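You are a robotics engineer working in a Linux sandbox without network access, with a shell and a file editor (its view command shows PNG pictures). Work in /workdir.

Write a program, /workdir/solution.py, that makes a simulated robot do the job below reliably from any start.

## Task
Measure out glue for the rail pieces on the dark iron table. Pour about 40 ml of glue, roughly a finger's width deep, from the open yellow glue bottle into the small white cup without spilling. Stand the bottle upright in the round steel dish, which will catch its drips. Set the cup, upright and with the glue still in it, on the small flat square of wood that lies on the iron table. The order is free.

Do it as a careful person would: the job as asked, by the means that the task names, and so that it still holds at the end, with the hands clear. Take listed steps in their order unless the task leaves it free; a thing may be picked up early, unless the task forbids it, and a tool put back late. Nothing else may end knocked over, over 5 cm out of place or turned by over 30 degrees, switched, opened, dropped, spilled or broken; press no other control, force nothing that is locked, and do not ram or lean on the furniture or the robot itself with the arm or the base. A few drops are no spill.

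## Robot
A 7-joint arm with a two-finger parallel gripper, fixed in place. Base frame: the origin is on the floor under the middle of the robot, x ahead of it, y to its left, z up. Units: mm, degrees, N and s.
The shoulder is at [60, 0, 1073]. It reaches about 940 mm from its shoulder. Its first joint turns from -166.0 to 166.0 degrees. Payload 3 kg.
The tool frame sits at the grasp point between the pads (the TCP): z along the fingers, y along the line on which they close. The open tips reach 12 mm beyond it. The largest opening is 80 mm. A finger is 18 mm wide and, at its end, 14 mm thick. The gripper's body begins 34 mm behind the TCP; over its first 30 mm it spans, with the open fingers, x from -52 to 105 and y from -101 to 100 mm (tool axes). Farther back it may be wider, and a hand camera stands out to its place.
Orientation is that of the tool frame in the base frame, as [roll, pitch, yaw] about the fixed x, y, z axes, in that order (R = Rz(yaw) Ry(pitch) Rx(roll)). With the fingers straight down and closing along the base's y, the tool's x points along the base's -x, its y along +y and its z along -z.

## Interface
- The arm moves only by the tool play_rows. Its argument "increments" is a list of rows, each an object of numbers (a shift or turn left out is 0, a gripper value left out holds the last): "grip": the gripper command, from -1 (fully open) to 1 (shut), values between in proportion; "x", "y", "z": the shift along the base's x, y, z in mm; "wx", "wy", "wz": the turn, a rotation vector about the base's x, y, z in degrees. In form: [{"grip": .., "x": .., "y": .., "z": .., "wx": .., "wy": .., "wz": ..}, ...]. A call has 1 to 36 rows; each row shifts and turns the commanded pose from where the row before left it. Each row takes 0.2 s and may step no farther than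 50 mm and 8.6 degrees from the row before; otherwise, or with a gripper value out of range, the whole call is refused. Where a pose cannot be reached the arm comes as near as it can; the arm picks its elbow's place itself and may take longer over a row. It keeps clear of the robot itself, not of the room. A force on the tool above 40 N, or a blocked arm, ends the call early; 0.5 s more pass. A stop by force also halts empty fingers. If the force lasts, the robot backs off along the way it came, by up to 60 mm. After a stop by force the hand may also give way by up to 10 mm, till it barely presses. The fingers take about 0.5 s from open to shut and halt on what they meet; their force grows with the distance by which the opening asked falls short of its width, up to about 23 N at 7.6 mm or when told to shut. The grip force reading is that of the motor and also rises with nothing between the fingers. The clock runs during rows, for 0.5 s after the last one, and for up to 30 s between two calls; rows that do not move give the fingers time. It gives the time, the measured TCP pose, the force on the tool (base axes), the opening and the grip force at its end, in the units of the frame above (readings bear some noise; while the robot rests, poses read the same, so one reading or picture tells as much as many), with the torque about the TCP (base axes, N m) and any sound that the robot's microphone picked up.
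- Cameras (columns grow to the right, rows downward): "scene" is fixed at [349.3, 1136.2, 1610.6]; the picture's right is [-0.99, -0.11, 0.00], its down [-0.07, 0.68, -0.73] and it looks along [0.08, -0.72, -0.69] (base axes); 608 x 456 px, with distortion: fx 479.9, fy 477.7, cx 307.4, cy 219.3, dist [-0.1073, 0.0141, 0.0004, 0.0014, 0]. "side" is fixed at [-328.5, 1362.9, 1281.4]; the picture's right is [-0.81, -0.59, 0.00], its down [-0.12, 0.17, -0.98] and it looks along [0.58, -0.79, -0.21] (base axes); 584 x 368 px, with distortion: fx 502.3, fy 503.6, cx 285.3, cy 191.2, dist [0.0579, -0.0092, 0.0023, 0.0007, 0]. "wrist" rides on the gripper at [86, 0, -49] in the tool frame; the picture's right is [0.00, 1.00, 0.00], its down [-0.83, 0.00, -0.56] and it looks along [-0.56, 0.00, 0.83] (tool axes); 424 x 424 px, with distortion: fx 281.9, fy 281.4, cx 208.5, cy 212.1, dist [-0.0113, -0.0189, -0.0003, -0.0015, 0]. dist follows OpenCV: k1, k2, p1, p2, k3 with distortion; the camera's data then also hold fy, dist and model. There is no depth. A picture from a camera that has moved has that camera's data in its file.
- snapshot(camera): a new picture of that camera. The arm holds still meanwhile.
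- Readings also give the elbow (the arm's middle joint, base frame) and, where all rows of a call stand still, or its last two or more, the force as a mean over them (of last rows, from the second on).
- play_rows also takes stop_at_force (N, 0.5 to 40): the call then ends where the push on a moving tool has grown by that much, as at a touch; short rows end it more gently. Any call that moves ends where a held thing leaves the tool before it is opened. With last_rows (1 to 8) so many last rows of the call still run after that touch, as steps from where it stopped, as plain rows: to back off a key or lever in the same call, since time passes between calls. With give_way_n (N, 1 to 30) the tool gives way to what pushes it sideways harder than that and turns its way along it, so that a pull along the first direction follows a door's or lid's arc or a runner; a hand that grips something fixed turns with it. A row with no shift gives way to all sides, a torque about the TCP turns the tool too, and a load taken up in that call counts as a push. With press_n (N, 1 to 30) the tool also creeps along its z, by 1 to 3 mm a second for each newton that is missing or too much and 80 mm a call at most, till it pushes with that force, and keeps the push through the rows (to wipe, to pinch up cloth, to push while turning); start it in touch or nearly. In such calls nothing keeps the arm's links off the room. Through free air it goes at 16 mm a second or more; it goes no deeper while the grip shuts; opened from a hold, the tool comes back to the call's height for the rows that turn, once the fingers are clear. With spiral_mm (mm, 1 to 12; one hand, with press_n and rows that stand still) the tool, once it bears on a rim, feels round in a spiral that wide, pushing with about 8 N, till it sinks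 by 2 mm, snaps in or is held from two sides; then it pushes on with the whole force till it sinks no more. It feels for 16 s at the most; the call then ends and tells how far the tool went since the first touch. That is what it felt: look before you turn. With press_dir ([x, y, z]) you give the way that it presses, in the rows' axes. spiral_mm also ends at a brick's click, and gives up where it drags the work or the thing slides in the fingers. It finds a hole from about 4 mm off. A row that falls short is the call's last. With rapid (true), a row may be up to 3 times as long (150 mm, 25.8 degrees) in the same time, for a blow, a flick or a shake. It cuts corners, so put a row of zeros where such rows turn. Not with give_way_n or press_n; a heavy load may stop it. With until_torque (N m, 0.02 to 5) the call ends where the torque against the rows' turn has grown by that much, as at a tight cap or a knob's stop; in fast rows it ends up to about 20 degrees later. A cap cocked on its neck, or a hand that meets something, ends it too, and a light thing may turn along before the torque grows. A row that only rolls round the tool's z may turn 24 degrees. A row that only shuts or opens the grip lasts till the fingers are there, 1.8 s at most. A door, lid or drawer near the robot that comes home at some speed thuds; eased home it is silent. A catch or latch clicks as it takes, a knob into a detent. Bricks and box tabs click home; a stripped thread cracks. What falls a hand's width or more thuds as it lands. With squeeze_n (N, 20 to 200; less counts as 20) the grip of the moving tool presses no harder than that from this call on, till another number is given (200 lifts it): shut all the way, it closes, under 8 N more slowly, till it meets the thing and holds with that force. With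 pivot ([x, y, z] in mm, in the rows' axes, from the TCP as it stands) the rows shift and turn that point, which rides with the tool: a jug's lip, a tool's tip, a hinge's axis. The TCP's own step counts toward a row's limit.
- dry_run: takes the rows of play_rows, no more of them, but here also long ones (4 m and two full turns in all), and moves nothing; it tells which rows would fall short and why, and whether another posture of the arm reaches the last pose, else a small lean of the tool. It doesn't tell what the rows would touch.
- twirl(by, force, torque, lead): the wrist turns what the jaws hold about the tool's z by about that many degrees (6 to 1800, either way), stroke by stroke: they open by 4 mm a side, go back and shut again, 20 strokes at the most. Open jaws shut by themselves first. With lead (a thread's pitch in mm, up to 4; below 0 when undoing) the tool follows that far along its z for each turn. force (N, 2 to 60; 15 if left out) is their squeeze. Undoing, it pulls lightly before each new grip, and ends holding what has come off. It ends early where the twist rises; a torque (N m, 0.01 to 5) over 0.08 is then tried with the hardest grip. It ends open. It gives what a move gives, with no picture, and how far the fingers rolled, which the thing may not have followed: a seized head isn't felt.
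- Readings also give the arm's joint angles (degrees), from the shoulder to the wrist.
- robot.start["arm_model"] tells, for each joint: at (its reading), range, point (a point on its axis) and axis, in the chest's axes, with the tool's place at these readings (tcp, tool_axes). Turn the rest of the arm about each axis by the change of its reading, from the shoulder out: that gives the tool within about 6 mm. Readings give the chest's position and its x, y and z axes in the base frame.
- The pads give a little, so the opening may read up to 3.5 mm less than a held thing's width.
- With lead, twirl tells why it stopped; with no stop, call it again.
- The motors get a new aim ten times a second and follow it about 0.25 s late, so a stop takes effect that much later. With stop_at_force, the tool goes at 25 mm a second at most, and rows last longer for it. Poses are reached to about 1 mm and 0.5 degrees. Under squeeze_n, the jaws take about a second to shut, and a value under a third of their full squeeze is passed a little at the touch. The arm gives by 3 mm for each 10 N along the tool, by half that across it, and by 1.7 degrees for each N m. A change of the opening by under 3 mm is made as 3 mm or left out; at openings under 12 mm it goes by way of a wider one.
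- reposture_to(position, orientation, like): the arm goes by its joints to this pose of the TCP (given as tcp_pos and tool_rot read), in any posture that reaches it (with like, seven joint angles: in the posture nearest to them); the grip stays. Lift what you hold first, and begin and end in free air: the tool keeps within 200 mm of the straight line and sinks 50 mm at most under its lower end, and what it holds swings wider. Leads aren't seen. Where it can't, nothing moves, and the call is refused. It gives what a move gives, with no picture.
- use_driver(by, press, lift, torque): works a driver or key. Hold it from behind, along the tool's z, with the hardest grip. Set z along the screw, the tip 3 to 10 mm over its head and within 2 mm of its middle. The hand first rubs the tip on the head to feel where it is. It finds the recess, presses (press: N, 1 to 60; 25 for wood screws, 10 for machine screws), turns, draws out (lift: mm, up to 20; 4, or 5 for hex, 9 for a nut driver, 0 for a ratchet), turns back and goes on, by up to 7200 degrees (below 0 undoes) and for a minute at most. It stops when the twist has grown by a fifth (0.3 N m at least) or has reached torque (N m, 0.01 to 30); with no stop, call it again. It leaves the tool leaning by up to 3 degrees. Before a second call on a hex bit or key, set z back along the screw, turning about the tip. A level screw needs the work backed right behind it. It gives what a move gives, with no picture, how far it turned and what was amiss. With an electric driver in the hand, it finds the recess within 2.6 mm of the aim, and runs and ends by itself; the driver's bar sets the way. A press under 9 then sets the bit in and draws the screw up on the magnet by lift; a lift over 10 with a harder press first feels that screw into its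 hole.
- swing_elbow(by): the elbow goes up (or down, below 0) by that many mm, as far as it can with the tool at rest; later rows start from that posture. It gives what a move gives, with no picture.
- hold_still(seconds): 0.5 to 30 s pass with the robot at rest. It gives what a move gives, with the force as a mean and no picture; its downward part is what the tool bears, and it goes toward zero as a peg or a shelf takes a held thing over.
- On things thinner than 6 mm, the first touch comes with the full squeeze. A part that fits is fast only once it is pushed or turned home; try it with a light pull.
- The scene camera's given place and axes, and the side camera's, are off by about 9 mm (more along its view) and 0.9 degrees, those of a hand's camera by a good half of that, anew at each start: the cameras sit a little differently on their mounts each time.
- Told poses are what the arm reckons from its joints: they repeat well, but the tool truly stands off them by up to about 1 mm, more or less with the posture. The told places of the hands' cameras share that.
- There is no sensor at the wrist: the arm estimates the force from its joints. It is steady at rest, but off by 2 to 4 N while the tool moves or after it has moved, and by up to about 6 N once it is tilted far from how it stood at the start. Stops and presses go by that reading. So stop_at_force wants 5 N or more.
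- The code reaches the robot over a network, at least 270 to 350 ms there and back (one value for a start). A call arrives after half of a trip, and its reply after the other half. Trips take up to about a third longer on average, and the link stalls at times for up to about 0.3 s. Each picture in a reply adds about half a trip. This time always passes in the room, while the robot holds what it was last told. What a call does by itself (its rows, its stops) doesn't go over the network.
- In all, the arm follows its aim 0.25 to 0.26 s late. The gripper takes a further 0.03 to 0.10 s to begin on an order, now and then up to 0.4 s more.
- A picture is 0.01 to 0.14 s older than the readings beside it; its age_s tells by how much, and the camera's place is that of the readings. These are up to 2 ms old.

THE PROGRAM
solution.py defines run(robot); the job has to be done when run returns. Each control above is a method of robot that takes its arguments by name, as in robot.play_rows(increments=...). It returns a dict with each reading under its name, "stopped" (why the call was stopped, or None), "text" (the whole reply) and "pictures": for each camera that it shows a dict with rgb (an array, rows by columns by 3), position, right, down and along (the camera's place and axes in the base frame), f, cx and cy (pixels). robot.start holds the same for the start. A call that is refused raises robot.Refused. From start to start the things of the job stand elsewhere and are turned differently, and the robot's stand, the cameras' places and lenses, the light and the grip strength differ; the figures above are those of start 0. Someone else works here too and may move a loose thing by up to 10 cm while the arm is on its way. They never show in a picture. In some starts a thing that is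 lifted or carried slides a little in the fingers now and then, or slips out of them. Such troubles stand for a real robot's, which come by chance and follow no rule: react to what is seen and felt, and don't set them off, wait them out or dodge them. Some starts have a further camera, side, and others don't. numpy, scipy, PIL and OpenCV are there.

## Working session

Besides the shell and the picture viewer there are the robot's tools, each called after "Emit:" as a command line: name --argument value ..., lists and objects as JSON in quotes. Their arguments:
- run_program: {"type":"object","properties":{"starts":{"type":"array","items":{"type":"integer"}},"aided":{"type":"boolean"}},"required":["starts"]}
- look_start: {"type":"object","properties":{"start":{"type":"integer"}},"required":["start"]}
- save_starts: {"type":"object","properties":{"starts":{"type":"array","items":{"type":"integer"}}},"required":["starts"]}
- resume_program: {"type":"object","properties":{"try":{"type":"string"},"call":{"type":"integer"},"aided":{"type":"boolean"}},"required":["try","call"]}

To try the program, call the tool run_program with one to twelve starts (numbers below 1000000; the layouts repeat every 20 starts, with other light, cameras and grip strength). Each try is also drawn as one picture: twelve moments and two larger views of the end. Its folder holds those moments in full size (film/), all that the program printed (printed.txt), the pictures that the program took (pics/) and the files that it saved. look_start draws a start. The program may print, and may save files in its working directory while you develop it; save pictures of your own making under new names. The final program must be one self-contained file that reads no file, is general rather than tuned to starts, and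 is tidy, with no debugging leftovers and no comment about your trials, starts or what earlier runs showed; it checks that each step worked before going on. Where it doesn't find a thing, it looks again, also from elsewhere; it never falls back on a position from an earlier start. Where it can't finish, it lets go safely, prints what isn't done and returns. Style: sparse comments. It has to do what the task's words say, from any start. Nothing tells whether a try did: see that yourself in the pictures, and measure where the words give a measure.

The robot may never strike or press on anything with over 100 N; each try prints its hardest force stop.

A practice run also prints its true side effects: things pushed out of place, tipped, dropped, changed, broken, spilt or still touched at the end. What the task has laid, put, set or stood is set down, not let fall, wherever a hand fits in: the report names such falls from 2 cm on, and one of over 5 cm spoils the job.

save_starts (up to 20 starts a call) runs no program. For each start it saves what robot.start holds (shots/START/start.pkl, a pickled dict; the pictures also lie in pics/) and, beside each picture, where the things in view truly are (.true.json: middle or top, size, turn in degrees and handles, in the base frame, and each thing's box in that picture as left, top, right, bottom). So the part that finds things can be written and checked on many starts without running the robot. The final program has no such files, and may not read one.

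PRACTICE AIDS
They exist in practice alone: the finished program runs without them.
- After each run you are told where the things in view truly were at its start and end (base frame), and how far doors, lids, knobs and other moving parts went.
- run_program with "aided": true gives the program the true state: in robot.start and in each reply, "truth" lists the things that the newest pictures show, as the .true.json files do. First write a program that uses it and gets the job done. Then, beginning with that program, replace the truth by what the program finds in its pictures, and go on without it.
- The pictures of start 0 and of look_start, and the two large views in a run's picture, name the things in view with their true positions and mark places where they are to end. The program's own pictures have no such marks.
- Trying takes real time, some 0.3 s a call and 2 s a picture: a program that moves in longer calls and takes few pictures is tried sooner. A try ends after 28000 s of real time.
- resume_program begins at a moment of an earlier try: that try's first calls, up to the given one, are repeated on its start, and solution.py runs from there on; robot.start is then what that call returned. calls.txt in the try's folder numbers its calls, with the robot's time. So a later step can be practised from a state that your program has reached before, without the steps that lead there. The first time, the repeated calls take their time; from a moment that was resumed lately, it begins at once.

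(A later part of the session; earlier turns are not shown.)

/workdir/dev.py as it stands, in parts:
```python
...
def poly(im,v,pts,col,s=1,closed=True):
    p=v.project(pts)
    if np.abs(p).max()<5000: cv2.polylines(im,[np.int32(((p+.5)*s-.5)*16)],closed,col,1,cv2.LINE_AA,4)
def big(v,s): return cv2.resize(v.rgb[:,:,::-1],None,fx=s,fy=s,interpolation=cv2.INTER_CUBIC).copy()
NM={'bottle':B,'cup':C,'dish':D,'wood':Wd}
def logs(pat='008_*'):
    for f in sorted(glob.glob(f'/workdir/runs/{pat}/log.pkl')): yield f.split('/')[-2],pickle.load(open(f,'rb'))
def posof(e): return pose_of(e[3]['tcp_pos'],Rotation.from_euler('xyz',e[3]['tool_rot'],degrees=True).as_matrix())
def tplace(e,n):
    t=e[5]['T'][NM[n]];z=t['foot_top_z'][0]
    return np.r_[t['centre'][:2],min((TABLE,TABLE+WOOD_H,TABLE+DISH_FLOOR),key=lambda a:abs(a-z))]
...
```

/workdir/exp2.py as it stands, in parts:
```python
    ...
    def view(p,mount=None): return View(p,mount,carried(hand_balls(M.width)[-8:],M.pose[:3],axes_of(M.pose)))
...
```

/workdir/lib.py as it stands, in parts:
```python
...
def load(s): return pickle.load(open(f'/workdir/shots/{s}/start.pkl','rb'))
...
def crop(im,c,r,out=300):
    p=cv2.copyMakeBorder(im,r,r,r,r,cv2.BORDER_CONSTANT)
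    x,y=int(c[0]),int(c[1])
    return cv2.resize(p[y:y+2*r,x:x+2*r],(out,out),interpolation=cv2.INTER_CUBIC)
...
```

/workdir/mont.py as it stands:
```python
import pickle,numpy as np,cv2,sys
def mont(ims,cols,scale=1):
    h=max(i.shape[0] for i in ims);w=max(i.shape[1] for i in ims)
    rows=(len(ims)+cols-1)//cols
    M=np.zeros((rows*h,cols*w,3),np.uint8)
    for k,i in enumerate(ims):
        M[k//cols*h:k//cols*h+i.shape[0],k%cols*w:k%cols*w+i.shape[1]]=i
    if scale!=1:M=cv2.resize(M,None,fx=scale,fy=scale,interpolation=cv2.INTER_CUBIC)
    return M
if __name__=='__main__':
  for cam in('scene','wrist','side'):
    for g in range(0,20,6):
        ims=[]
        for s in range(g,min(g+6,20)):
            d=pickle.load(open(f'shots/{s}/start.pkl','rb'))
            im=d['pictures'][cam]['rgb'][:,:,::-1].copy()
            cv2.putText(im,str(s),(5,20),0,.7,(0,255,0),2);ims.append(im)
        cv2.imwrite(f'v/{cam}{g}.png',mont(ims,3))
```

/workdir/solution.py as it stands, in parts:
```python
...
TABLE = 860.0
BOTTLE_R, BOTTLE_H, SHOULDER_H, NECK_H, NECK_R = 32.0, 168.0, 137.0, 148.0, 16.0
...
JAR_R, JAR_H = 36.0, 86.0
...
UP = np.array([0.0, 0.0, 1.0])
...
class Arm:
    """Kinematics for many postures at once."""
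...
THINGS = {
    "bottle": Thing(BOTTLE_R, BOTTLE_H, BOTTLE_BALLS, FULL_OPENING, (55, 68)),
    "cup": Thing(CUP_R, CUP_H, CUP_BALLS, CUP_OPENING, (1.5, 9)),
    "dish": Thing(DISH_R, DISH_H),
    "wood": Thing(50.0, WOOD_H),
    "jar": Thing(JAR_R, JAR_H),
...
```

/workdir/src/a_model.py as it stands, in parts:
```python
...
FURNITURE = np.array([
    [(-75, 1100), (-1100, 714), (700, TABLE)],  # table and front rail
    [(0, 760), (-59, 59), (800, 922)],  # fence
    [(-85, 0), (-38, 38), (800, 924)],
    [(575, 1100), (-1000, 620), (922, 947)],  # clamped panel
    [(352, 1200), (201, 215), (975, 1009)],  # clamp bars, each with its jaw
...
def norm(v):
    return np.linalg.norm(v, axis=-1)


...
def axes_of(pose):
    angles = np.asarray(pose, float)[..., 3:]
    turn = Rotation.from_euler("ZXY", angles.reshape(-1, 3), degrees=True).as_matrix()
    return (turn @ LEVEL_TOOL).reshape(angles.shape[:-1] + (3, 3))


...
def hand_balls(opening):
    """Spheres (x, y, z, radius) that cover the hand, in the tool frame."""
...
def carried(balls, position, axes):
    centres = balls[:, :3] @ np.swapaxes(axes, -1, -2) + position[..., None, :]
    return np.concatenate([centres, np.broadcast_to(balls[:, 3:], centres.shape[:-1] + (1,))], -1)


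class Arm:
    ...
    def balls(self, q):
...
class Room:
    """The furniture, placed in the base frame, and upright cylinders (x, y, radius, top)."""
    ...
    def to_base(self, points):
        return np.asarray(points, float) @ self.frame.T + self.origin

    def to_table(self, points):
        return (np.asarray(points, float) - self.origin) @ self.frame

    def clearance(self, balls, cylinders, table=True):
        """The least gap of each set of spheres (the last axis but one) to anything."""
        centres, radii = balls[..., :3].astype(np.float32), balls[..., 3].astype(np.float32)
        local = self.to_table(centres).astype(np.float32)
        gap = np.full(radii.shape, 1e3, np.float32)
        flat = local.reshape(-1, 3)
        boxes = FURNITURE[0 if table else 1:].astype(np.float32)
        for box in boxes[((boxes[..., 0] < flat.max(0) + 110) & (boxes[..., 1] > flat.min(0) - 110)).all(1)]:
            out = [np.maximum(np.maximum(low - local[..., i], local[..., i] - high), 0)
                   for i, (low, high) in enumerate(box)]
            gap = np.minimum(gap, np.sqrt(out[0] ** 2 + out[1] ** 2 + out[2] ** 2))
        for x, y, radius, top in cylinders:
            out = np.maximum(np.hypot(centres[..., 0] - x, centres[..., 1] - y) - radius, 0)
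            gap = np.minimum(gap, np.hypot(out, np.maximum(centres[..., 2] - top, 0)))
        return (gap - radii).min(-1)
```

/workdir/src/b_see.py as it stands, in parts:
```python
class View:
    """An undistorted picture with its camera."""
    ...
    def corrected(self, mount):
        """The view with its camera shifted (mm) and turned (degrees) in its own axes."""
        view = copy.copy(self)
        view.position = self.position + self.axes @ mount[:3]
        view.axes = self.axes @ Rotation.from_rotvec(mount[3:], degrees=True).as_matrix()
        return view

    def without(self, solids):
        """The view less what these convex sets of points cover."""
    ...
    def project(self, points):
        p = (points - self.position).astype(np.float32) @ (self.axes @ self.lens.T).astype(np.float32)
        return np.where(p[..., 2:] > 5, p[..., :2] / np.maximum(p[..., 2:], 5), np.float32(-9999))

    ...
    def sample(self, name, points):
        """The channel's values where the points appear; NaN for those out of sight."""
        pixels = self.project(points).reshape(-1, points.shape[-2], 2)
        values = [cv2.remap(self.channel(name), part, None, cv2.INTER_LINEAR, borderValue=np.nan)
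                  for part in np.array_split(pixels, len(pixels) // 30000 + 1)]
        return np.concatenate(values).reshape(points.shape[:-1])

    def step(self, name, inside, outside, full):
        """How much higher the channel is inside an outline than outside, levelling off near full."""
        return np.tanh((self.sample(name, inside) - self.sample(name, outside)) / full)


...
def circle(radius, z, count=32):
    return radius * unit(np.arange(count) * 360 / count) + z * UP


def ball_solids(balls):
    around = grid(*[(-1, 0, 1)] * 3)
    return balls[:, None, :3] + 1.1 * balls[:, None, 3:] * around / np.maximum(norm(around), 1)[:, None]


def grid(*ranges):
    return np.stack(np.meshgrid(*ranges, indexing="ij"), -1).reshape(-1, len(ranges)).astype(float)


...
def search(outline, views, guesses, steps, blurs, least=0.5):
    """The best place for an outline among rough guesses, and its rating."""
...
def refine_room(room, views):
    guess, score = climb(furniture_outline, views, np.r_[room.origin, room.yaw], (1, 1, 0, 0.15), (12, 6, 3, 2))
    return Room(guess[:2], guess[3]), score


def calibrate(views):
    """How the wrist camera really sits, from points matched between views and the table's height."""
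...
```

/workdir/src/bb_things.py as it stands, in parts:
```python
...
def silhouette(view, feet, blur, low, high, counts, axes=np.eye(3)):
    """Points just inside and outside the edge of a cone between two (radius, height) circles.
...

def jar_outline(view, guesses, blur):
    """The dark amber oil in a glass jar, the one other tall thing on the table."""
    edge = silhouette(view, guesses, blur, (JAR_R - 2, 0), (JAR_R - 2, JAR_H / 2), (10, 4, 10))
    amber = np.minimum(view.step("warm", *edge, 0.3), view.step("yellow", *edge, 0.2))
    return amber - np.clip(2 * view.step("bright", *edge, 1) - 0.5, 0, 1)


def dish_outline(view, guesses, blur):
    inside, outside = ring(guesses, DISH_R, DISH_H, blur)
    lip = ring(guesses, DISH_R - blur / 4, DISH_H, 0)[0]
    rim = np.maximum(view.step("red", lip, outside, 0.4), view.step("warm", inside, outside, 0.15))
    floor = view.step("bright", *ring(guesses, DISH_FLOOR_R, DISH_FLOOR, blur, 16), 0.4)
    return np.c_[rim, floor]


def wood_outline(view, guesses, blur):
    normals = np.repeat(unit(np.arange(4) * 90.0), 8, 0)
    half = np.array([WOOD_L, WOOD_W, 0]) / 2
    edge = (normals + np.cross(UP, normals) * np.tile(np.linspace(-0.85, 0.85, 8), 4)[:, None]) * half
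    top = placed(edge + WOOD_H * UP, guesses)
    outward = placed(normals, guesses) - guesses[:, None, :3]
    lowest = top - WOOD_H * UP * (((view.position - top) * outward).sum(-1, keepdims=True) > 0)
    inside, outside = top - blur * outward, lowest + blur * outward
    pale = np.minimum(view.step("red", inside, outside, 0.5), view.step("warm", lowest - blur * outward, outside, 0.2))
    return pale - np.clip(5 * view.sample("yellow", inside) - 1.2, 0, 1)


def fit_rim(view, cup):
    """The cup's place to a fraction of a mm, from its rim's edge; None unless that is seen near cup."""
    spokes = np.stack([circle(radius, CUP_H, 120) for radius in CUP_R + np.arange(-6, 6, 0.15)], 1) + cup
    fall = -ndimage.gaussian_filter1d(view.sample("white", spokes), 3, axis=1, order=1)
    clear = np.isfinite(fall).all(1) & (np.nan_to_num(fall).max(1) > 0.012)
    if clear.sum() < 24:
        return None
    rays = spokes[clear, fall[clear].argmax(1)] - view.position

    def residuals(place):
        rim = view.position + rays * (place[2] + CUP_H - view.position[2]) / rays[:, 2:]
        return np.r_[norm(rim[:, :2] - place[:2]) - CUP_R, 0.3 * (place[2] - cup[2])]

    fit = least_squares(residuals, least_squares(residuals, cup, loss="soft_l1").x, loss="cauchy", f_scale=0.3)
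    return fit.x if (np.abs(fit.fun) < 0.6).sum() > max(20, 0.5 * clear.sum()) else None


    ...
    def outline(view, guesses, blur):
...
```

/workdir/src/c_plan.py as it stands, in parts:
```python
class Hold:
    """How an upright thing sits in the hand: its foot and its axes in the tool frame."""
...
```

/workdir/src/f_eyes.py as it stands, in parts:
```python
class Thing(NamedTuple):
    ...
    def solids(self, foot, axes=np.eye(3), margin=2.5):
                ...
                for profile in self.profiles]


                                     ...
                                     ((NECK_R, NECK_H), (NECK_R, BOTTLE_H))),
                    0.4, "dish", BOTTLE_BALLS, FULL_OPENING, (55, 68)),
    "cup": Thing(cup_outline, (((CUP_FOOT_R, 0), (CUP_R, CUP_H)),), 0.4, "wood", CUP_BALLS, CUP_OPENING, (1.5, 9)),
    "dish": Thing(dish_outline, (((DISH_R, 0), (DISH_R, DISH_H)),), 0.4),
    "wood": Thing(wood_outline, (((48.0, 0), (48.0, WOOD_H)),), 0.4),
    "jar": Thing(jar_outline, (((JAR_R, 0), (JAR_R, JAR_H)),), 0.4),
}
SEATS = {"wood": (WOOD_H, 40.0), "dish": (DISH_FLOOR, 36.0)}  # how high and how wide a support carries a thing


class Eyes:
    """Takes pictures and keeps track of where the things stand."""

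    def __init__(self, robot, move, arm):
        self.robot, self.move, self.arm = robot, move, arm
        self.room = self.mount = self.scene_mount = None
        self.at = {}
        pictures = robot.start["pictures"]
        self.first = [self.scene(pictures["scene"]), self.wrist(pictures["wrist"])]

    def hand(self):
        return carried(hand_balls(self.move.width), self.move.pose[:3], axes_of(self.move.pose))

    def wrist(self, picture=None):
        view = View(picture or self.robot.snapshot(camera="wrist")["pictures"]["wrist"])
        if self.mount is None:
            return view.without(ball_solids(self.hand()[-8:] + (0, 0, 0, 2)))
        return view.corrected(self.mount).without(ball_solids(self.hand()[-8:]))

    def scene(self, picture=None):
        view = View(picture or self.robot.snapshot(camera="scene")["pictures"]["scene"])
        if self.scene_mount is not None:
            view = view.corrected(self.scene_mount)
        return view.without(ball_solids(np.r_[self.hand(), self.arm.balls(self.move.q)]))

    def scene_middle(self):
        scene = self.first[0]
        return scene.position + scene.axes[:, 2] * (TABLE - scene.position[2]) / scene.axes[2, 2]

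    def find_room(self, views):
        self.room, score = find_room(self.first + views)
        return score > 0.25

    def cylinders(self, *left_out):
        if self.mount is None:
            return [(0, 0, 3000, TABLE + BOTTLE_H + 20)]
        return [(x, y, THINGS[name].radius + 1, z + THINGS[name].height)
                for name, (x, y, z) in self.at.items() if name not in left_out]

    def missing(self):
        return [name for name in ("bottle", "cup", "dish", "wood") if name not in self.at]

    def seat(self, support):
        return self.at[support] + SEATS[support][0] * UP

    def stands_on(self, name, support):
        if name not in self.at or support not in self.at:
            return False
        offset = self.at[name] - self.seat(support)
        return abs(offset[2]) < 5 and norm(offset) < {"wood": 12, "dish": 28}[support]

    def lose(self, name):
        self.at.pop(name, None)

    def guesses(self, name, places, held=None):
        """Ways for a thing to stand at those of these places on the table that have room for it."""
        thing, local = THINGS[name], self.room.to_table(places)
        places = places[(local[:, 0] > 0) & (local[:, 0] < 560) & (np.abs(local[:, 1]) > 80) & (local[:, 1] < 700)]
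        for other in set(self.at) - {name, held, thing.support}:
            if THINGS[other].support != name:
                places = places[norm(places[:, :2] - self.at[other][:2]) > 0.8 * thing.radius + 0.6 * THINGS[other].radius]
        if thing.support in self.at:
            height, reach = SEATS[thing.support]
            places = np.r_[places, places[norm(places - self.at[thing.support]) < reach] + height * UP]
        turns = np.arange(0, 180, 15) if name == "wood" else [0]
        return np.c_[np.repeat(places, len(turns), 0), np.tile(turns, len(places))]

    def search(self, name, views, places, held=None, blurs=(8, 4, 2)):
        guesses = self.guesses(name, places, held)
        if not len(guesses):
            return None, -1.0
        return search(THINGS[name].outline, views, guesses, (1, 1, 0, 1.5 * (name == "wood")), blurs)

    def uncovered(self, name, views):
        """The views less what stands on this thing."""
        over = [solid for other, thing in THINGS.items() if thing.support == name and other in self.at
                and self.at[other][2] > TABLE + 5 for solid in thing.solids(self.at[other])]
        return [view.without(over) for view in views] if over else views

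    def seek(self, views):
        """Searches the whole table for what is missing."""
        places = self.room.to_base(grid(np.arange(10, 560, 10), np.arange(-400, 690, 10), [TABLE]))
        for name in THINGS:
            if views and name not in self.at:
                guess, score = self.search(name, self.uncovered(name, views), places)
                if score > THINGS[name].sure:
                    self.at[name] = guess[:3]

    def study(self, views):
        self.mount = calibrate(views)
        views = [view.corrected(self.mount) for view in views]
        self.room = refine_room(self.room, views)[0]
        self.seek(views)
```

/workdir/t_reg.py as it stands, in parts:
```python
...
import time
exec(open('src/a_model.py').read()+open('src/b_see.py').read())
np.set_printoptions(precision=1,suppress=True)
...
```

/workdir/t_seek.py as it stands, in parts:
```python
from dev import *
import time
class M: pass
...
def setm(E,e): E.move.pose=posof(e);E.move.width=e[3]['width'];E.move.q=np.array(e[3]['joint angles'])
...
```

View /workdir/v/a.png

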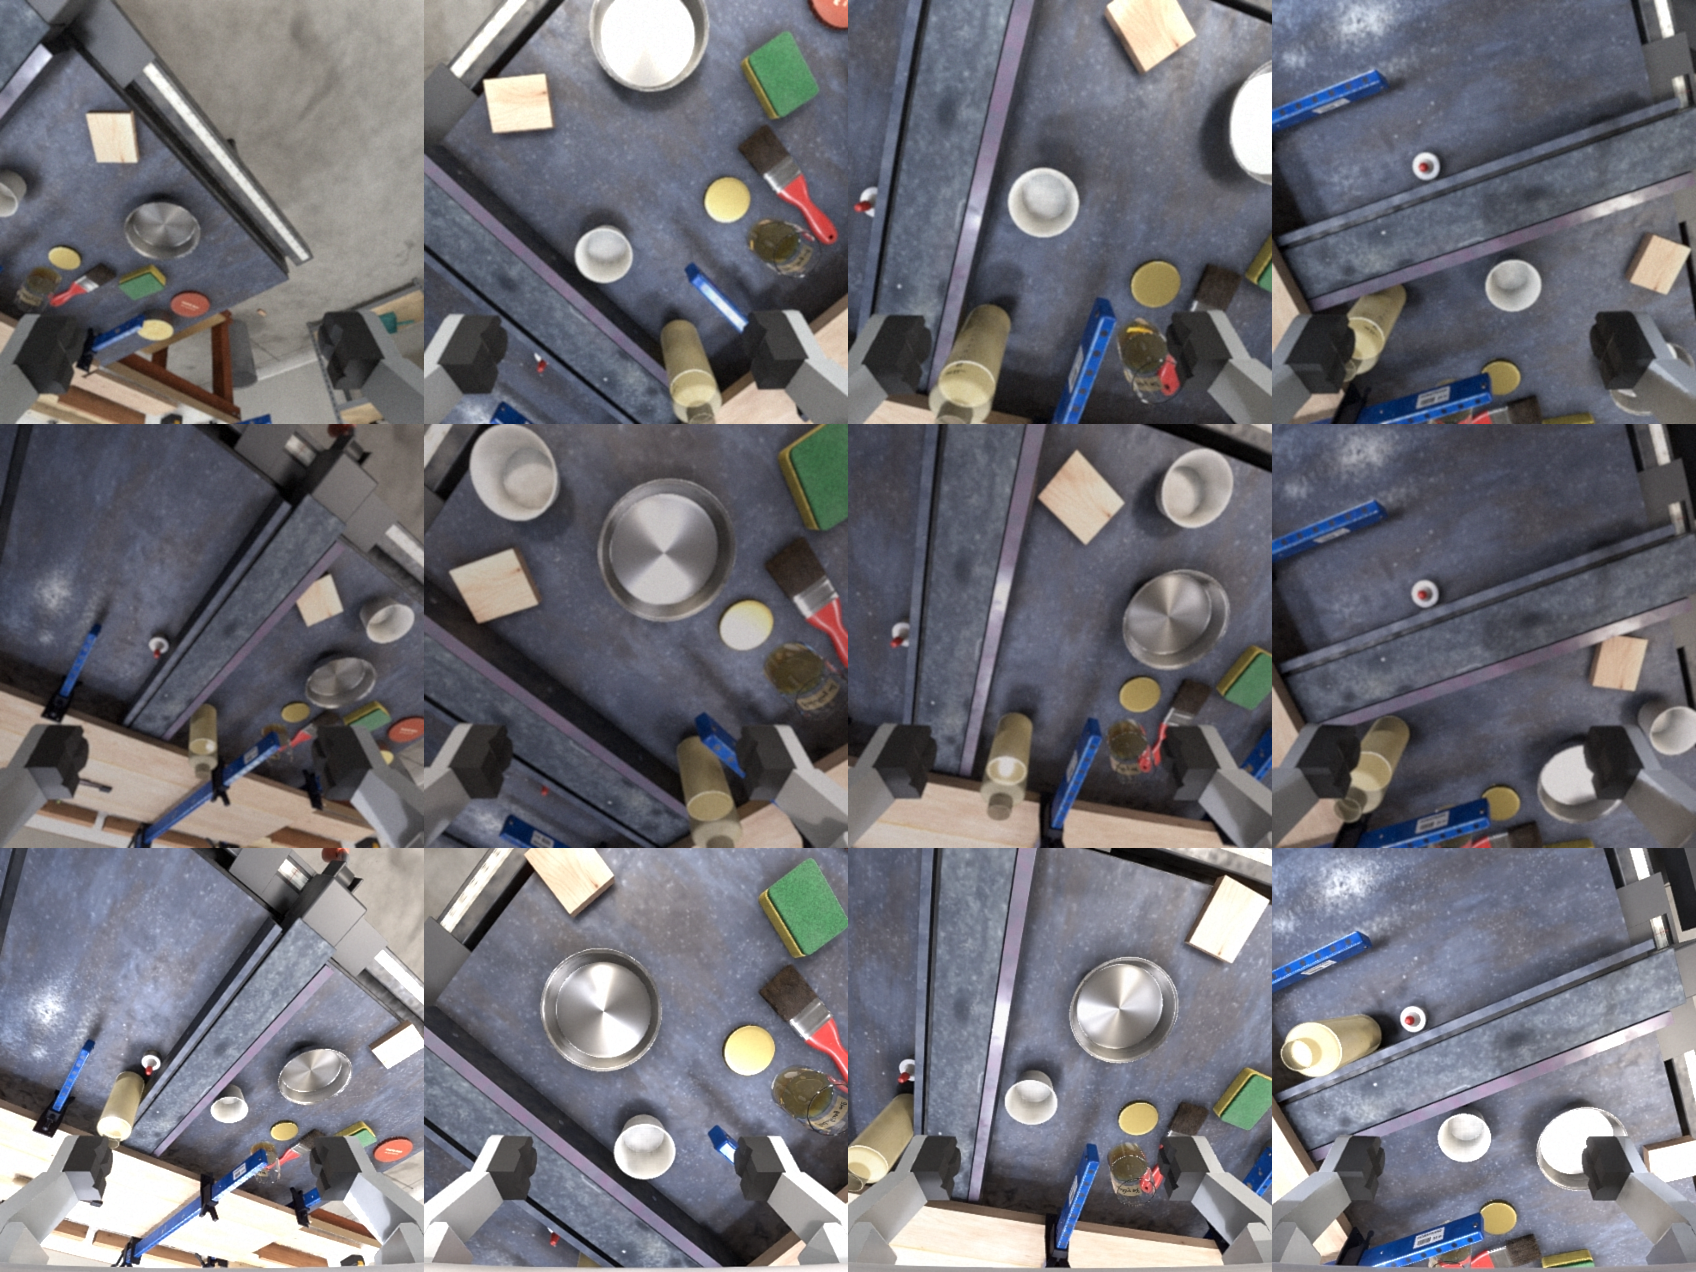

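```bash
cd /workdir; cat > t_prep.py <<'E'
from dev import *
from t_seek import M,setm
out={}
for n,L in logs(sys.argv[1]):
    E=Eyes.__new__(Eyes);E.move=M();E.room=Room(*L[-1][5]['room']);E.mount=None;E.scene_mount=None;E.at={};V=[]
    S=[e for e in L if e[0]=='survey']
    for e in S: setm(E,e);V.append(E.wrist(e[2]))
    E.mount=calibrate(V);V=[v.corrected(E.mount) for v in V];E.room=refine_room(E.room,V)[0]
    for v in V: v.channels={}
    out[n]=dict(V=[vars(v) for v in V],room=(E.room.origin,E.room.yaw),T={k:tplace(S[-1],k) for k in NM})
pickle.dump(out,open('surv.pkl','wb'))
E
python t_prep.py '008_*'; cat >> dev.py <<'E'
def survs(f='surv.pkl'):
    for n,d in pickle.load(open(f,'rb')).items():
        V=[]
        for a in d['V']: v=View.__new__(View);vars(v).update(a);V.append(v)
        yield n,V,Room(*d['room']),d['T']
E
python -c "
from dev import *
from lib import crop
rows=[]
for n,V,R,T in survs():
    j=R.to_base([460,319,TABLE]);r=[]
    for v in V[-5:]:
        im=big(v,2)
        for h in (0,43,86): poly(im,v,j+circle(36,h),(0,255,0),2)
        p=v.project(j+30*UP)*2
        r.append(crop(im,np.clip(p,0,847),110,220))
    rows.append(np.hstack(r))
cv2.imwrite('v/a.png',np.vstack(rows[:6]))
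"
```

```text
(no output)
```

View /workdir/v/a.png

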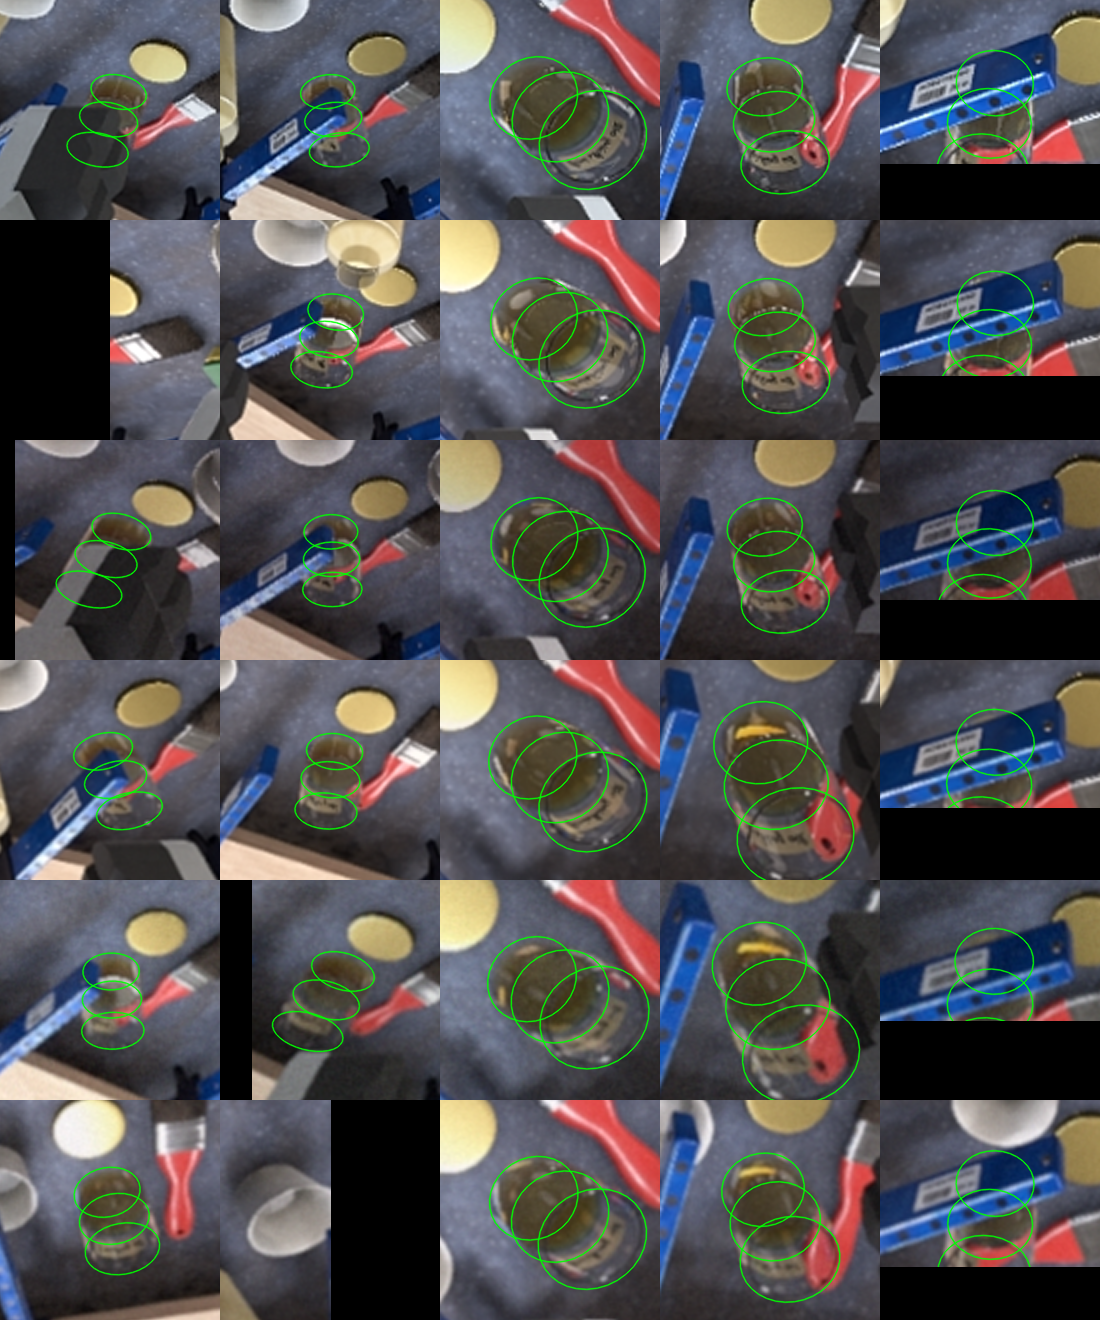

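```bash
cd /workdir; python - <<'E'
import re
p='src/bb_things.py';s=open(p).read()
s=s.replace('''    return amber - np.clip(2 * view.step("bright", *edge, 1) - 0.5, 0, 1)''','''    return amber - np.clip(4 * view.step("red", *edge, 1) - 1.4, 0, 1.5)''')
s=s.replace('''pale = np.minimum(view.step("red", inside, outside, 0.5),''','''pale = np.minimum(view.step("white", inside, outside, 0.4),''')
open(p,'w').write(s)
p='src/a_model.py';s=open(p).read()
s=s.replace('''    def clearance(self, balls''','''    def overhead_bars(self):
        return [self.to_base(grid(*(np.minimum(bar, (600, 1e4, 1e4))[:, None] if False else bar))) for bar in FURNITURE[[4, 6]]]

    def clearance(self, balls''')
s=s.replace('''        return [self.to_base(grid(*(np.minimum(bar, (600, 1e4, 1e4))[:, None] if False else bar))) for bar in FURNITURE[[4, 6]]]''','''        return [self.to_base(grid((x[0] - 3, 600), y + (-3, 3), z + (-3, 3))) for x, y, z in FURNITURE[[4, 6]]]''')
open(p,'w').write(s)
E
cat > t_seek.py <<'E'
from dev import *
import time
class M: pass
def setm(E,e): E.move.pose=posof(e);E.move.width=e[3]['width'];E.move.q=np.array(e[3]['joint angles'])
if __name__=='__main__':
  for n,V,R,T in survs():
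    E=Eyes.__new__(Eyes);E.room=R;E.at={};T['jar']=R.to_base([460,319,TABLE]);V=[v.without(R.overhead_bars()) for v in V]
    places=R.to_base(grid(np.arange(10,560,10),np.arange(-400,690,10),[TABLE]));o=[];t=time.time()
    for k in THINGS:
        tp=T[k]
        if len(sys.argv)>1 and k not in sys.argv[1:]: E.at[k]=tp;continue
        g,sc=E.search(k,V,places);g2,s2=E.search(k,V,places[norm(places-tp)>45])
        if norm(g2[:2]-tp[:2])<15:s2=0
        E.at[k]=g[:3];o.append(f'{k} {g[:2]-tp[:2]} {sc:.2f}/{s2:.2f}'+(str(R.to_table(g2[:3])[:2].round()) if len(sys.argv)>1 else ''))
    print(n[4:],len(V),*o,f'{time.time()-t:.0f}s')
E
python t_seek.py wood jar
```

```text
start0 5 wood [-0.3  1.7] 0.76/0.41[399. 660.] jar [6.  3.7] 0.46/0.28[259. 479.] 4s
start12 5 wood [ 0.4 -1.1] 0.84/0.27[480. 673.] jar [8. 5.] 0.38/0.33[260. 479.] 4s
start2 5 wood [-0.6 -0.7] 0.70/0.33[256. 629.] jar [6. 3.] 0.42/0.24[260. 478.] 5s
start3 5 wood [ 1.4 -0.4] 0.74/0.00[166. 125.] jar [6.7 0.7] 0.45/0.35[258. 480.] 5s
start4 5 wood [-0.5 -0.7] 0.67/0.34[253. 621.] jar [ 7.8 -2.4] 0.39/0.36[258. 477.] 5s
start5 5 wood [-0.  -0.5] 0.79/0.27[500. 625.] jar [1.2 5.9] 0.41/0.27[257. 479.] 5s
start6 5 wood [-0.7 -0.5] 0.57/0.36[394. 653.] jar [6.7 2.3] 0.46/0.35[259. 476.] 5s
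start7 5 wood [ 0.4 -0.1] 0.47/0.33[397. 655.] jar [6. 5.] 0.42/0.32[255. 477.] 5s
```

```bash
cd /workdir; python - <<'E'
p='src/bb_things.py';s=open(p).read()
a=s.index('def jar_outline');b=s.index('def dish_outline')
s=s[:a]+'''def jar_outline(view, guesses, blur):
    """The dark amber oil in a glass jar, the one other tall thing on the table."""
    edge = silhouette(view, guesses, blur, (JAR_R - 3, 8), (JAR_R - 3, 0.55 * JAR_H), (10, 4, 10))
    amber = np.minimum(view.step("yellow", *edge, 0.2), 5 * view.sample("warm", edge[0]) - 0.2)
    return amber - np.clip(4 * view.step("red", *edge, 1) - 1.4, 0, 1.5)


'''+s[b:]
a=s.index('    pale = np.minimum');b=s.index('def fit_rim')
s=s[:a]+'''    tint = np.clip(5 * view.sample("yellow", inside) - 1.2, 0, 1) + np.clip(-8 * view.sample("warm", inside), 0, 1)
    return view.step("white", inside, outside, 0.4) - tint


'''+s[b:]
open(p,'w').write(s)
E
python t_seek.py wood jar
```

```text
start0 5 wood [0.3 1.7] 0.94/0.58[401. 661.] jar [1.3 2.3] 0.36/0.26[368. 635.] 4s
start12 5 wood [ 1.1 -1.1] 0.95/0.53[401. 664.] jar [-5.3 -0.3] 0.37/0.34[373. 661.] 4s
start2 5 wood [ 0.  -0.1] 0.95/0.50[257. 625.] jar [-5.3 -0.9] 0.41/0.18[231. 603.] 4s
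start3 5 wood [ 2.  -0.4] 0.92/0.44[402. 660.] jar [-3.   5.1] 0.49/0.27[356. 631.] 4s
start4 5 wood [-0.5 -0.1] 0.92/0.46[401. 663.] jar [2.3 0.5] 0.39/0.28[239. 599.] 4s
start5 5 wood [0.7 0.1] 0.95/0.26[392. 634.] jar [-4.5 -3. ] 0.38/0.20[255. 600.] 4s
start6 5 wood [-0.   0.1] 0.84/0.57[409. 657.] jar [3.4 0.8] 0.51/0.34[362. 625.] 4s
start7 5 wood [0.4 0.5] 0.92/0.63[409. 658.] jar [2.  3.7] 0.42/0.23[353. 618.] 3s
```

```bash
cd /workdir; sed -i 's|5 \* view.sample("warm", edge\[0\]) - 0.2)|2 - 5 * np.abs(view.sample("warm", edge[0]) - 0.42))|' src/bb_things.py; python t_seek.py jar;python t_seek.py
```

```text
start0 5 jar [1.3 2.3] 0.39/0.28[368. 635.] 0s
start12 5 jar [-6.  -0.3] 0.40/0.25[373. 662.] 0s
start2 5 jar [-5.3 -0.9] 0.44/0.19[231. 603.] 0s
start3 5 jar [-3.7  5.1] 0.50/0.27[356. 631.] 0s
start4 5 jar [1.7 1.1] 0.41/0.28[239. 599.] 0s
start5 5 jar [-0.1  5.2] 0.40/0.18[255. 600.] 0s
start6 5 jar [2.7 1.5] 0.51/0.34[362. 625.] 0s
start7 5 jar [-0.6  0.9] 0.43/0.25[354. 618.] 0s
start0 5 bottle [0.  2.3] 0.73/0.40 cup [-0.3  3. ] 0.86/0.48 dish [-0.3  2. ] 0.78/0.45 wood [0.3 1.7] 0.94/0.58 jar [1.3 2.3] 0.39/0.28 5s
start12 5 bottle [ 1.5 -1.6] 0.82/0.45 cup [ 1.8 -1.3] 0.73/0.40 dish [ 1.  -1.4] 0.77/0.46 wood [ 1.1 -1.1] 0.95/0.53 jar [-6.  -0.3] 0.40/0.25 5s
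start2 5 bottle [-3.3 -0.9] 0.61/0.36 cup [-0.8 -0.3] 0.84/0.38 dish [ 0.1 -0.7] 0.75/0.35 wood [ 0.  -0.1] 0.95/0.50 jar [-5.3 -0.9] 0.44/0.19 5s
start3 5 bottle [ 1.7 -0.6] 0.77/0.50 cup [2.1 0.4] 0.86/0.32 dish [ 1.9 -0.3] 0.76/0.39 wood [ 2.  -0.4] 0.92/0.44 jar [-3.7  5.1] 0.50/0.27 5s
start4 5 bottle [-2.   2.7] 0.63/0.43 cup [0.5 0.2] 0.86/0.33 dish [-0.6 -0.7] 0.74/0.40 wood [-0.5 -0.1] 0.92/0.46 jar [1.7 1.1] 0.41/0.28 5s
start5 5 bottle [-2.2 -1.4] 0.63/0.44 cup [-0.6 -0.4] 0.83/0.43 dish [-0.4  0.8] 0.77/0.30 wood [0.7 0.1] 0.95/0.26 jar [-0.1  5.2] 0.40/0.18 5s
start6 5 bottle [-1.7 -1. ] 0.63/0.40 cup [ 0.9 -0.7] 0.85/0.48 dish [ 0.2 -0.8] 0.72/0.41 wood [-0.   0.1] 0.84/0.57 jar [2.7 1.5] 0.51/0.34 5s
start7 5 bottle [ 0.9 -0.9] 0.57/0.41 cup [-0.1  0.5] 0.81/0.50 dish [ 0.9 -0.1] 0.71/0.41 wood [0.4 0.5] 0.92/0.63 jar [-0.6  0.9] 0.43/0.25 5s
```

```bash
cd /workdir; python - <<'E'
p='src/f_eyes.py';s=open(p).read()
a=s.index('class Eyes:')
s=s[:a]+'''class Eyes:
    """Takes pictures and keeps track of where the things stand."""

    def __init__(self, robot, move, arm):
        self.robot, self.move, self.arm = robot, move, arm
        self.room = self.mount = None
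        self.scene_mount, self.at = np.zeros(6), {}
        pictures = robot.start["pictures"]
        self.first = [self.scene(pictures["scene"]), self.wrist(pictures["wrist"])]

    def hand(self):
        return carried(hand_balls(self.move.width), self.move.pose[:3], axes_of(self.move.pose))

    def in_hand(self, name, hold):
        tool = axes_of(self.move.pose)
        return THINGS[name].solids(self.move.pose[:3] + tool @ hold.foot, tool @ hold.axes) if name else []

    def wrist(self, picture=None):
        view = View(picture or self.robot.snapshot(camera="wrist")["pictures"]["wrist"])
        if self.mount is None:
            return view.without(ball_solids(self.hand()[-8:] + (0, 0, 0, 2)))
        return view.corrected(self.mount).without(ball_solids(self.hand()[-8:]))

    def scene(self, picture=None):
        view = View(picture or self.robot.snapshot(camera="scene")["pictures"]["scene"])
        return view.corrected(self.scene_mount).without(ball_solids(np.r_[self.hand(), self.arm.balls(self.move.q)]))

    def scene_middle(self):
        scene = self.first[0]
        return scene.position + scene.axes[:, 2] * (TABLE - scene.position[2]) / scene.axes[2, 2]

    def find_room(self, views):
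        self.room, score = find_room(self.first + views)
        return score > 0.25

    def cylinders(self, *left_out):
        if self.mount is None:
            return [(0, 0, 3000, TABLE + BOTTLE_H + 20)]
        return [(x, y, THINGS[name].radius + 1, z + THINGS[name].height)
                for name, (x, y, z) in self.at.items() if name not in left_out]

    def missing(self):
        return [name for name in NEEDED if name not in self.at]

    def seat(self, support):
        return self.at[support] + SEATS[support][0] * UP

    def stands_on(self, name, support):
        if name not in self.at or support not in self.at:
            return False
        offset = self.at[name] - self.seat(support)
        return abs(offset[2]) < 5 and norm(offset) < {"wood": 12, "dish": 28}[support]

    def lose(self, name):
        self.at.pop(name, None)

    def guesses(self, name, places, held=None):
        """Ways for a thing to stand at those of these places on the table that have room for it."""
        thing, local = THINGS[name], self.room.to_table(places)
        places = places[(local[:, 0] > 0) & (local[:, 0] < 560) & (np.abs(local[:, 1]) > 80) & (local[:, 1] < 700)]
        for other in set(self.at) - {name, held, thing.support}:
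            if THINGS[other].support != name:
                places = places[norm(places[:, :2] - self.at[other][:2]) > 0.8 * thing.radius + 0.6 * THINGS[other].radius]
        if thing.support in self.at:
            height, reach = SEATS[thing.support]
            off = norm(places - self.at[thing.support])
            places = np.r_[places[off > reach], places[off <= reach] + height * UP]
        return turned(name, places)

    def search(self, name, views, guesses, blurs=(8, 4, 2)):
        if not len(guesses):
            return None, -1.0
        guess, score = search(THINGS[name].outline, views, guesses, (1, 1, 0, 1.5 * (name == "wood")), blurs)
        return guess[:3], score

    def uncovered(self, name, views, held=None):
        """The views less what may hide this thing."""
        taller = [solid for other, place in self.at.items() for solid in THINGS[other].solids(place)
                  if other not in (held, "jar") and THINGS[other].height > THINGS[name].height]
        return [view.without(taller + self.room.overhead_bars()) for view in views]

    def seek(self, views):
        """Searches the whole table for what is missing."""
        places = self.room.to_base(grid(np.arange(10, 560, 10), np.arange(-400, 690, 10), [TABLE]))
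        for name in THINGS:
            if views and name not in self.at:
                place, score = self.search(name, self.uncovered(name, views), self.guesses(name, places))
                if score > THINGS[name].sure:
                    self.at[name] = place

    def study(self, views):
        self.mount = calibrate(views)
        views = [view.corrected(self.mount) for view in views]
        self.room = refine_room(self.room, views)[0]
        self.seek(views)
        return views

    def align_scene(self):
        """Shifts the scene camera so that it sees the things where the wrist camera has found them."""
        near = grid(np.arange(-48, 49, 6), np.arange(-48, 49, 6), [0])
        shifts = [self.search(name, self.uncovered(name, self.first[:1]), turned(name, self.at[name] + near))[0]
                  - self.at[name] for name in NEEDED]
        self.scene_mount[:3] = -np.median(shifts, 0) @ self.first[0].axes
        return shifts
'''
s=s.replace('''

class Eyes:''','''

def turned(name, places):
    turns = np.arange(0, 180, 15) if name == "wood" else [0]
    return np.c_[np.repeat(places, len(turns), 0), np.tile(turns, len(places))]


class Eyes:''')
s=s.replace('''SEATS = {''','''NEEDED = ("bottle", "cup", "dish", "wood")
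SEATS = {''')
s=s.replace('''0.4, "dish"''','''0.5, "dish"''').replace('''0.4, "wood"''','''0.6, "wood"''').replace('''DISH_H)),), 0.4)''','''DISH_H)),), 0.55)''').replace('''WOOD_H)),), 0.4)''','''WOOD_H)),), 0.7)''').replace('''JAR_H)),), 0.4)''','''JAR_H)),), 0.3)''')
open(p,'w').write(s)
E
cat >> dev.py <<'E'
class M: pass
def setm(E,e): E.move.pose=posof(e);E.move.width=e[3]['width'];E.move.q=np.array(e[3]['joint angles'])
def eyes_for(n,L):
    from lib import load
    st=load(int(n.split('start')[1])%20);E=Eyes.__new__(Eyes);E.move=M();E.arm=Arm(st)
    setm(E,(0,0,0,st));E.mount=None;E.scene_mount=np.zeros(6);E.at={};E.first=[E.scene(st['pictures']['scene'])]
    E.mount=L[-1][5]['mount'];E.room=Room(*L[-1][5]['room']);return E
def holdof(e):
    if not e[5]['hold']: return None
    h=Hold.__new__(Hold);vars(h).update(e[5]['hold']);return h
E
python -c "
from dev import *
SM={}
for n,L in logs():
    E=eyes_for(n,L);S=[e for e in L if e[0]=='survey'][-1]
    E.at={k:tplace(S,k) for k in NM};sh=E.align_scene();m=np.median(sh,0);print(n,m[:2],*[(x-m)[:2] for x in sh]);SM[n]=E.scene_mount
pickle.dump(SM,open('sm.pkl','wb'))
"
```

```text
008_start0 [ 10.7 -13.7] [ 3.3 -5.7] [0.7 0.3] [-3.3  7.7] [-0.7 -0.3]
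008_start12 [-5.7  1. ] [0.3 1.7] [0.3 1. ] [-1.7 -3. ] [-0.3 -1. ]
008_start2 [5.7 6. ] [-4.3 -2. ] [-0.3  0. ] [1.7 0. ] [0.3 2. ]
008_start3 [-1.  -0.3] [-5.  -3.7] [-1.  3.] [ 2.3 -1. ] [1. 1.]
008_start4 [ 4.  -1.3] [-6.7  4. ] [ 0.7 -0.7] [-0.7  0.7] [ 0.7 -0.7]
008_start5 [-0.3 -4. ] [ 4.3 -6. ] [1.  1.3] [-2.3  2.7] [-1.  -1.3]
008_start6 [ 3.  -6.3] [-0.3 -2.3] [1.  0.3] [0.3 0.3] [-0.3 -0.3]
008_start7 [ -6.7 -17. ] [-2.7  9.7] [-0.7  1.7] [ 0.7 -1.7] [ 3.3 -5. ]
```

```bash
cd /workdir; python - <<'E'
p='src/f_eyes.py';s=open(p).read()
a=s.index('    def align_scene')
s=s[:a]+'''    def align_scene(self):
        """Corrects the scene camera so that it sees the things where the wrist camera has found them."""
        scene, near = self.first[0], grid(np.arange(-48, 49, 6), np.arange(-48, 49, 6), [0])
        middles = np.array([THINGS[name].height / 2 * UP for name in NEEDED])
        places = np.array([self.at[name] for name in NEEDED])
        seen = np.array([self.search(name, self.uncovered(name, [scene]), turned(name, self.at[name] + near))[0]
                         for name in NEEDED])

        def directions(view, points):
            local = (points + middles - view.position) @ view.axes
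            return 1000 * local[:, :2] / local[:, 2:]

        def residuals(mount):
            error = directions(scene.corrected(mount), places) - directions(scene, seen)
            return np.r_[error.ravel(), mount / (6, 6, 9, 0.6, 0.6, 0.6)]

        rough = least_squares(residuals, np.zeros(6), loss="soft_l1", f_scale=2).x
        self.scene_mount = least_squares(residuals, rough, loss="cauchy", f_scale=2).x
'''
open(p,'w').write(s)
E
cat > t_rev.py <<'E'
from dev import *
near=grid(np.arange(-130,131,10),np.arange(-130,131,10),[0]);near=near[norm(near)<131]
for n,L in logs(sys.argv[1]):
    E=eyes_for(n,L);S=[e for e in L if e[0]=='survey'][-1]
    E.at={k:tplace(S,k) for k in NM};E.align_scene();print(n,E.scene_mount);cnt=0
    for i,e in enumerate(L[:-1]):
        if e[1]!='scene':continue
        cnt+=1
        if cnt>8:break
        w=L[i+1];setm(E,w);held=w[5]['held'];cover=E.in_hand(held,holdof(w))
        V=[E.wrist(w[2]).without(cover),E.scene(e[2]).without(cover)]
        E.at={k:tplace(w,k) for k in NM};o=[]
        for k in NEEDED:
            if k==held:continue
            U=E.uncovered(k,V,held);s=k[0]+':'
            for v in U:
                g0=turned(k,E.at[k][None]);ev=THINGS[k].outline(v,g0,3);f=np.isfinite(ev).mean()
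                if f<0.15: s+=' -';continue
                g,sc=search(THINGS[k].outline,[v],g0,(1,1,0,1.5*(k=='wood')),(4,2),0.2)
                s+=f' {f*10:.0f}/{sc*100:.0f}/{norm(g[:3]-E.at[k]):.0f}'
            o.append(s.ljust(22))
        print('  ',i,(e[0].replace('step/','').replace('/settled','')+'|'+str(held)).ljust(16),*o)
E
python t_rev.py '008_*'
```

```text
008_start0 [-0.3 -0.1  4.3 -0.5  0.3 -0.5]
   5 put/take|None    b: 3/96/3 7/83/2       c: 10/85/4 9/88/3      d: - 10/78/1           w: 5/96/3 10/98/1     
   7 put|cup          b: - 7/83/1            d: - 10/79/1           w: 6/95/6 8/98/1      
   9 settled|None     b: - 7/83/2            c: 10/70/3 10/63/4     d: 3/54/5 10/79/1      w: 3/90/5 5/94/3      
   11 pour/take|None   b: 9/76/1 7/83/1       c: - 10/67/3           d: 6/58/4 10/78/1      w: - 5/93/3           
   15 pour|bottle      c: - 10/68/3           d: 8/63/1 10/78/1      w: - 5/92/0           
   60 pour|bottle      c: - 10/70/3           d: 9/66/3 10/78/1      w: - 5/93/0           
   67 put|bottle       c: - 2/99/0            d: - 8/62/1            w: - -                
   69 inspect|None     b: 10/45/5 10/75/1     c: - 10/69/4           d: 7/90/1 8/77/2       w: - 5/93/3           
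008_start12 [0.2 5.7 0.2 0.3 0.4 0.3]
   5 put/take|None    b: 10/81/2 10/88/1     c: 8/93/1 10/87/1      d: - 5/88/1            w: 4/88/4 10/95/1     
   9 put|bottle       c: 4/98/3 10/85/1      d: - 8/84/2            w: 7/98/2 10/95/1     
   11 put/take|None    b: - 3/63/3            c: 9/97/2 4/70/2       d: - 4/81/2            w: - 10/91/1          
   13 put|cup          b: - 7/67/4            d: 2/74/6 3/85/1       w: 5/97/1 5/97/3      
   15 settled|None     b: - 7/66/4            c: 10/88/1 4/46/5      d: 2/81/3 3/85/3       w: 2/93/2 4/92/4      
   17 pour/take|None   b: 10/40/4 -           c: - 9/43/3            d: 7/82/2 2/89/1       w: - 5/89/7           
   21 pour|bottle      c: - 3/36/16           d: 6/74/2 -            w: - 4/24/1           
   64 pour|bottle      c: - 3/48/24           d: 6/76/1 -            w: - 3/48/21          
008_start2 [-0.2  0.1 -7.8  0.1 -0.6 -0.4]
   5 put/take|None    b: 2/75/2 10/85/1      c: 10/94/0 8/87/1      d: - 10/81/2           w: - -                
   7 put|cup          b: 2/84/4 10/85/1      d: - 10/79/1           w: 6/94/1 7/92/1      
   9 settled|None     b: 3/86/3 10/85/1      c: 10/74/1 10/53/2     d: - 10/80/1           w: 3/89/1 5/91/1      
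   11 pour/take|None   b: 9/70/1 10/85/1      c: - 10/54/2           d: - 10/80/1           w: - 5/88/1           
   15 pour|bottle      c: - -                 d: 4/61/1 9/82/1       w: - -                
   54 put|bottle       c: - -                 d: - 6/87/1            w: - 2/90/4           
   56 inspect|None     b: 10/47/2 9/60/3      c: 7/63/1 10/38/3      d: 7/88/1 7/87/2       w: 4/91/4 5/79/3      
   58 inspect|None     b: 5/63/1 10/61/6      c: 10/93/1 10/54/2     d: 8/74/0 8/83/2       w: 3/71/3 5/89/1      
008_start3 [-0.3  0.4 -4.6  0.1 -0.1 -0.9]
   5 put/take|None    b: 2/95/3 7/79/0       c: 10/78/2 8/90/4      d: - 10/76/0           w: 3/94/2 10/98/1     
   7 put|cup          b: - 7/81/1            d: - 10/76/0           w: 6/97/9 7/98/1      
   9 settled|None     b: - 7/81/0            c: 10/71/2 10/69/4     d: 4/66/4 10/76/1      w: 4/95/9 5/92/1      
   11 pour/take|None   b: 10/76/2 7/80/1      c: - 10/74/3           d: - 10/75/1           w: - 5/93/2           
   15 pour|bottle      c: - 10/76/3           d: 8/74/1 10/75/0      w: - 5/92/2           
   51 put|bottle       c: - 5/97/3            d: - 8/59/1            w: - -                
   53 inspect|None     b: 3/28/3 10/74/3      c: 7/57/2 10/74/3      d: 9/89/1 8/83/1       w: 4/93/5 4/90/1      
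   55 inspect|None     b: - 10/74/3           c: 7/94/1 10/70/3      d: 2/80/5 8/83/1       w: - 5/94/1           
008_start4 [-2.9  5.7 -5.3  0.5  0.1 -0.3]
   5 put/take|None    b: - 8/57/3            c: 10/88/0 5/96/5      d: - 10/56/3           w: - 10/86/1          
   7 put|cup          b: - 8/56/3            d: - 10/56/3           w: 6/94/1 9/88/2      
   9 settled|None     b: - 8/58/3            c: 10/81/1 10/57/3     d: 5/52/3 10/55/3      w: 4/89/1 5/93/1      
   11 pour/take|None   b: 10/64/2 8/56/2      c: - 10/67/3           d: - 10/56/3           w: - 5/89/5           
   15 pour|bottle      c: - 10/63/3           d: - 10/57/3           w: - 5/93/1           
   57 pour|bottle      c: - 10/62/3           d: - 10/57/3           w: - 5/93/1           
   97 pour|bottle      c: - 10/62/3           d: - 10/58/3           w: - 5/93/1           
008_start5 [ 0.7  4.2  9.7 -0.  -0.1 -0.5]
   5 put/take|None    b: 10/66/1 8/82/5      c: 2/90/1 7/93/1       d: - 10/80/1           w: - 10/98/1          
   9 put|bottle       c: - 7/93/1            d: - 8/78/0            w: - 10/98/1          
008_start6 [ 1.9  2.3  1.3  0.   0.3 -0.5]
   5 put/take|None    b: - 10/88/0           c: 10/94/1 9/89/2      d: 3/63/1 10/75/1      w: 2/90/5 10/99/0     
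   7 put|cup          b: - 10/88/0           d: - 10/72/1           w: 6/97/3 7/98/1      
   9 settled|None     b: - 10/88/0           c: 10/82/1 9/59/3      d: 5/57/1 10/72/1      w: 4/90/4 5/94/1      
   11 pour/take|None   b: 9/76/1 10/88/0      c: - 10/71/3           d: - 10/72/1           w: - 5/94/1           
   15 pour|bottle      c: - 9/72/3            d: 3/64/1 10/73/1      w: - 4/91/1           
   61 pour|bottle      c: - 8/67/2            d: 3/67/1 10/72/1      w: - 4/91/1           
   98 pour|bottle      c: - 8/67/2            d: 3/67/1 10/72/1      w: - 4/91/1           
008_start7 [  0.7   0.  -15.8   0.5   0.7   0.1]
   5 put/take|None    b: - 10/87/1           c: 10/84/1 8/75/2      d: 3/59/1 2/90/3       w: - -                
   7 put|cup          b: - 10/89/1           d: - 10/84/1           w: 6/97/5 7/93/1      
   9 settled|None     b: - 10/88/1           c: 10/69/1 10/43/4     d: 2/72/1 10/84/1      w: 4/94/5 5/86/1      
   11 pour/take|None   b: 10/61/1 10/89/1     c: - 10/45/4           d: - 10/81/1           w: - 5/85/1           
   15 pour|bottle      c: - -                 d: - -                 w: - -                
   70 put|bottle       c: - -                 d: - -                 w: - -                
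   72 inspect|None     b: 10/45/4 -           c: 10/58/3 3/51/7      d: 7/90/1 -            w: 4/90/3 -           
   74 inspect|None     b: 5/53/4 10/59/4      c: 7/91/1 10/39/4      d: 8/87/1 8/87/1       w: - 4/82/6           
```

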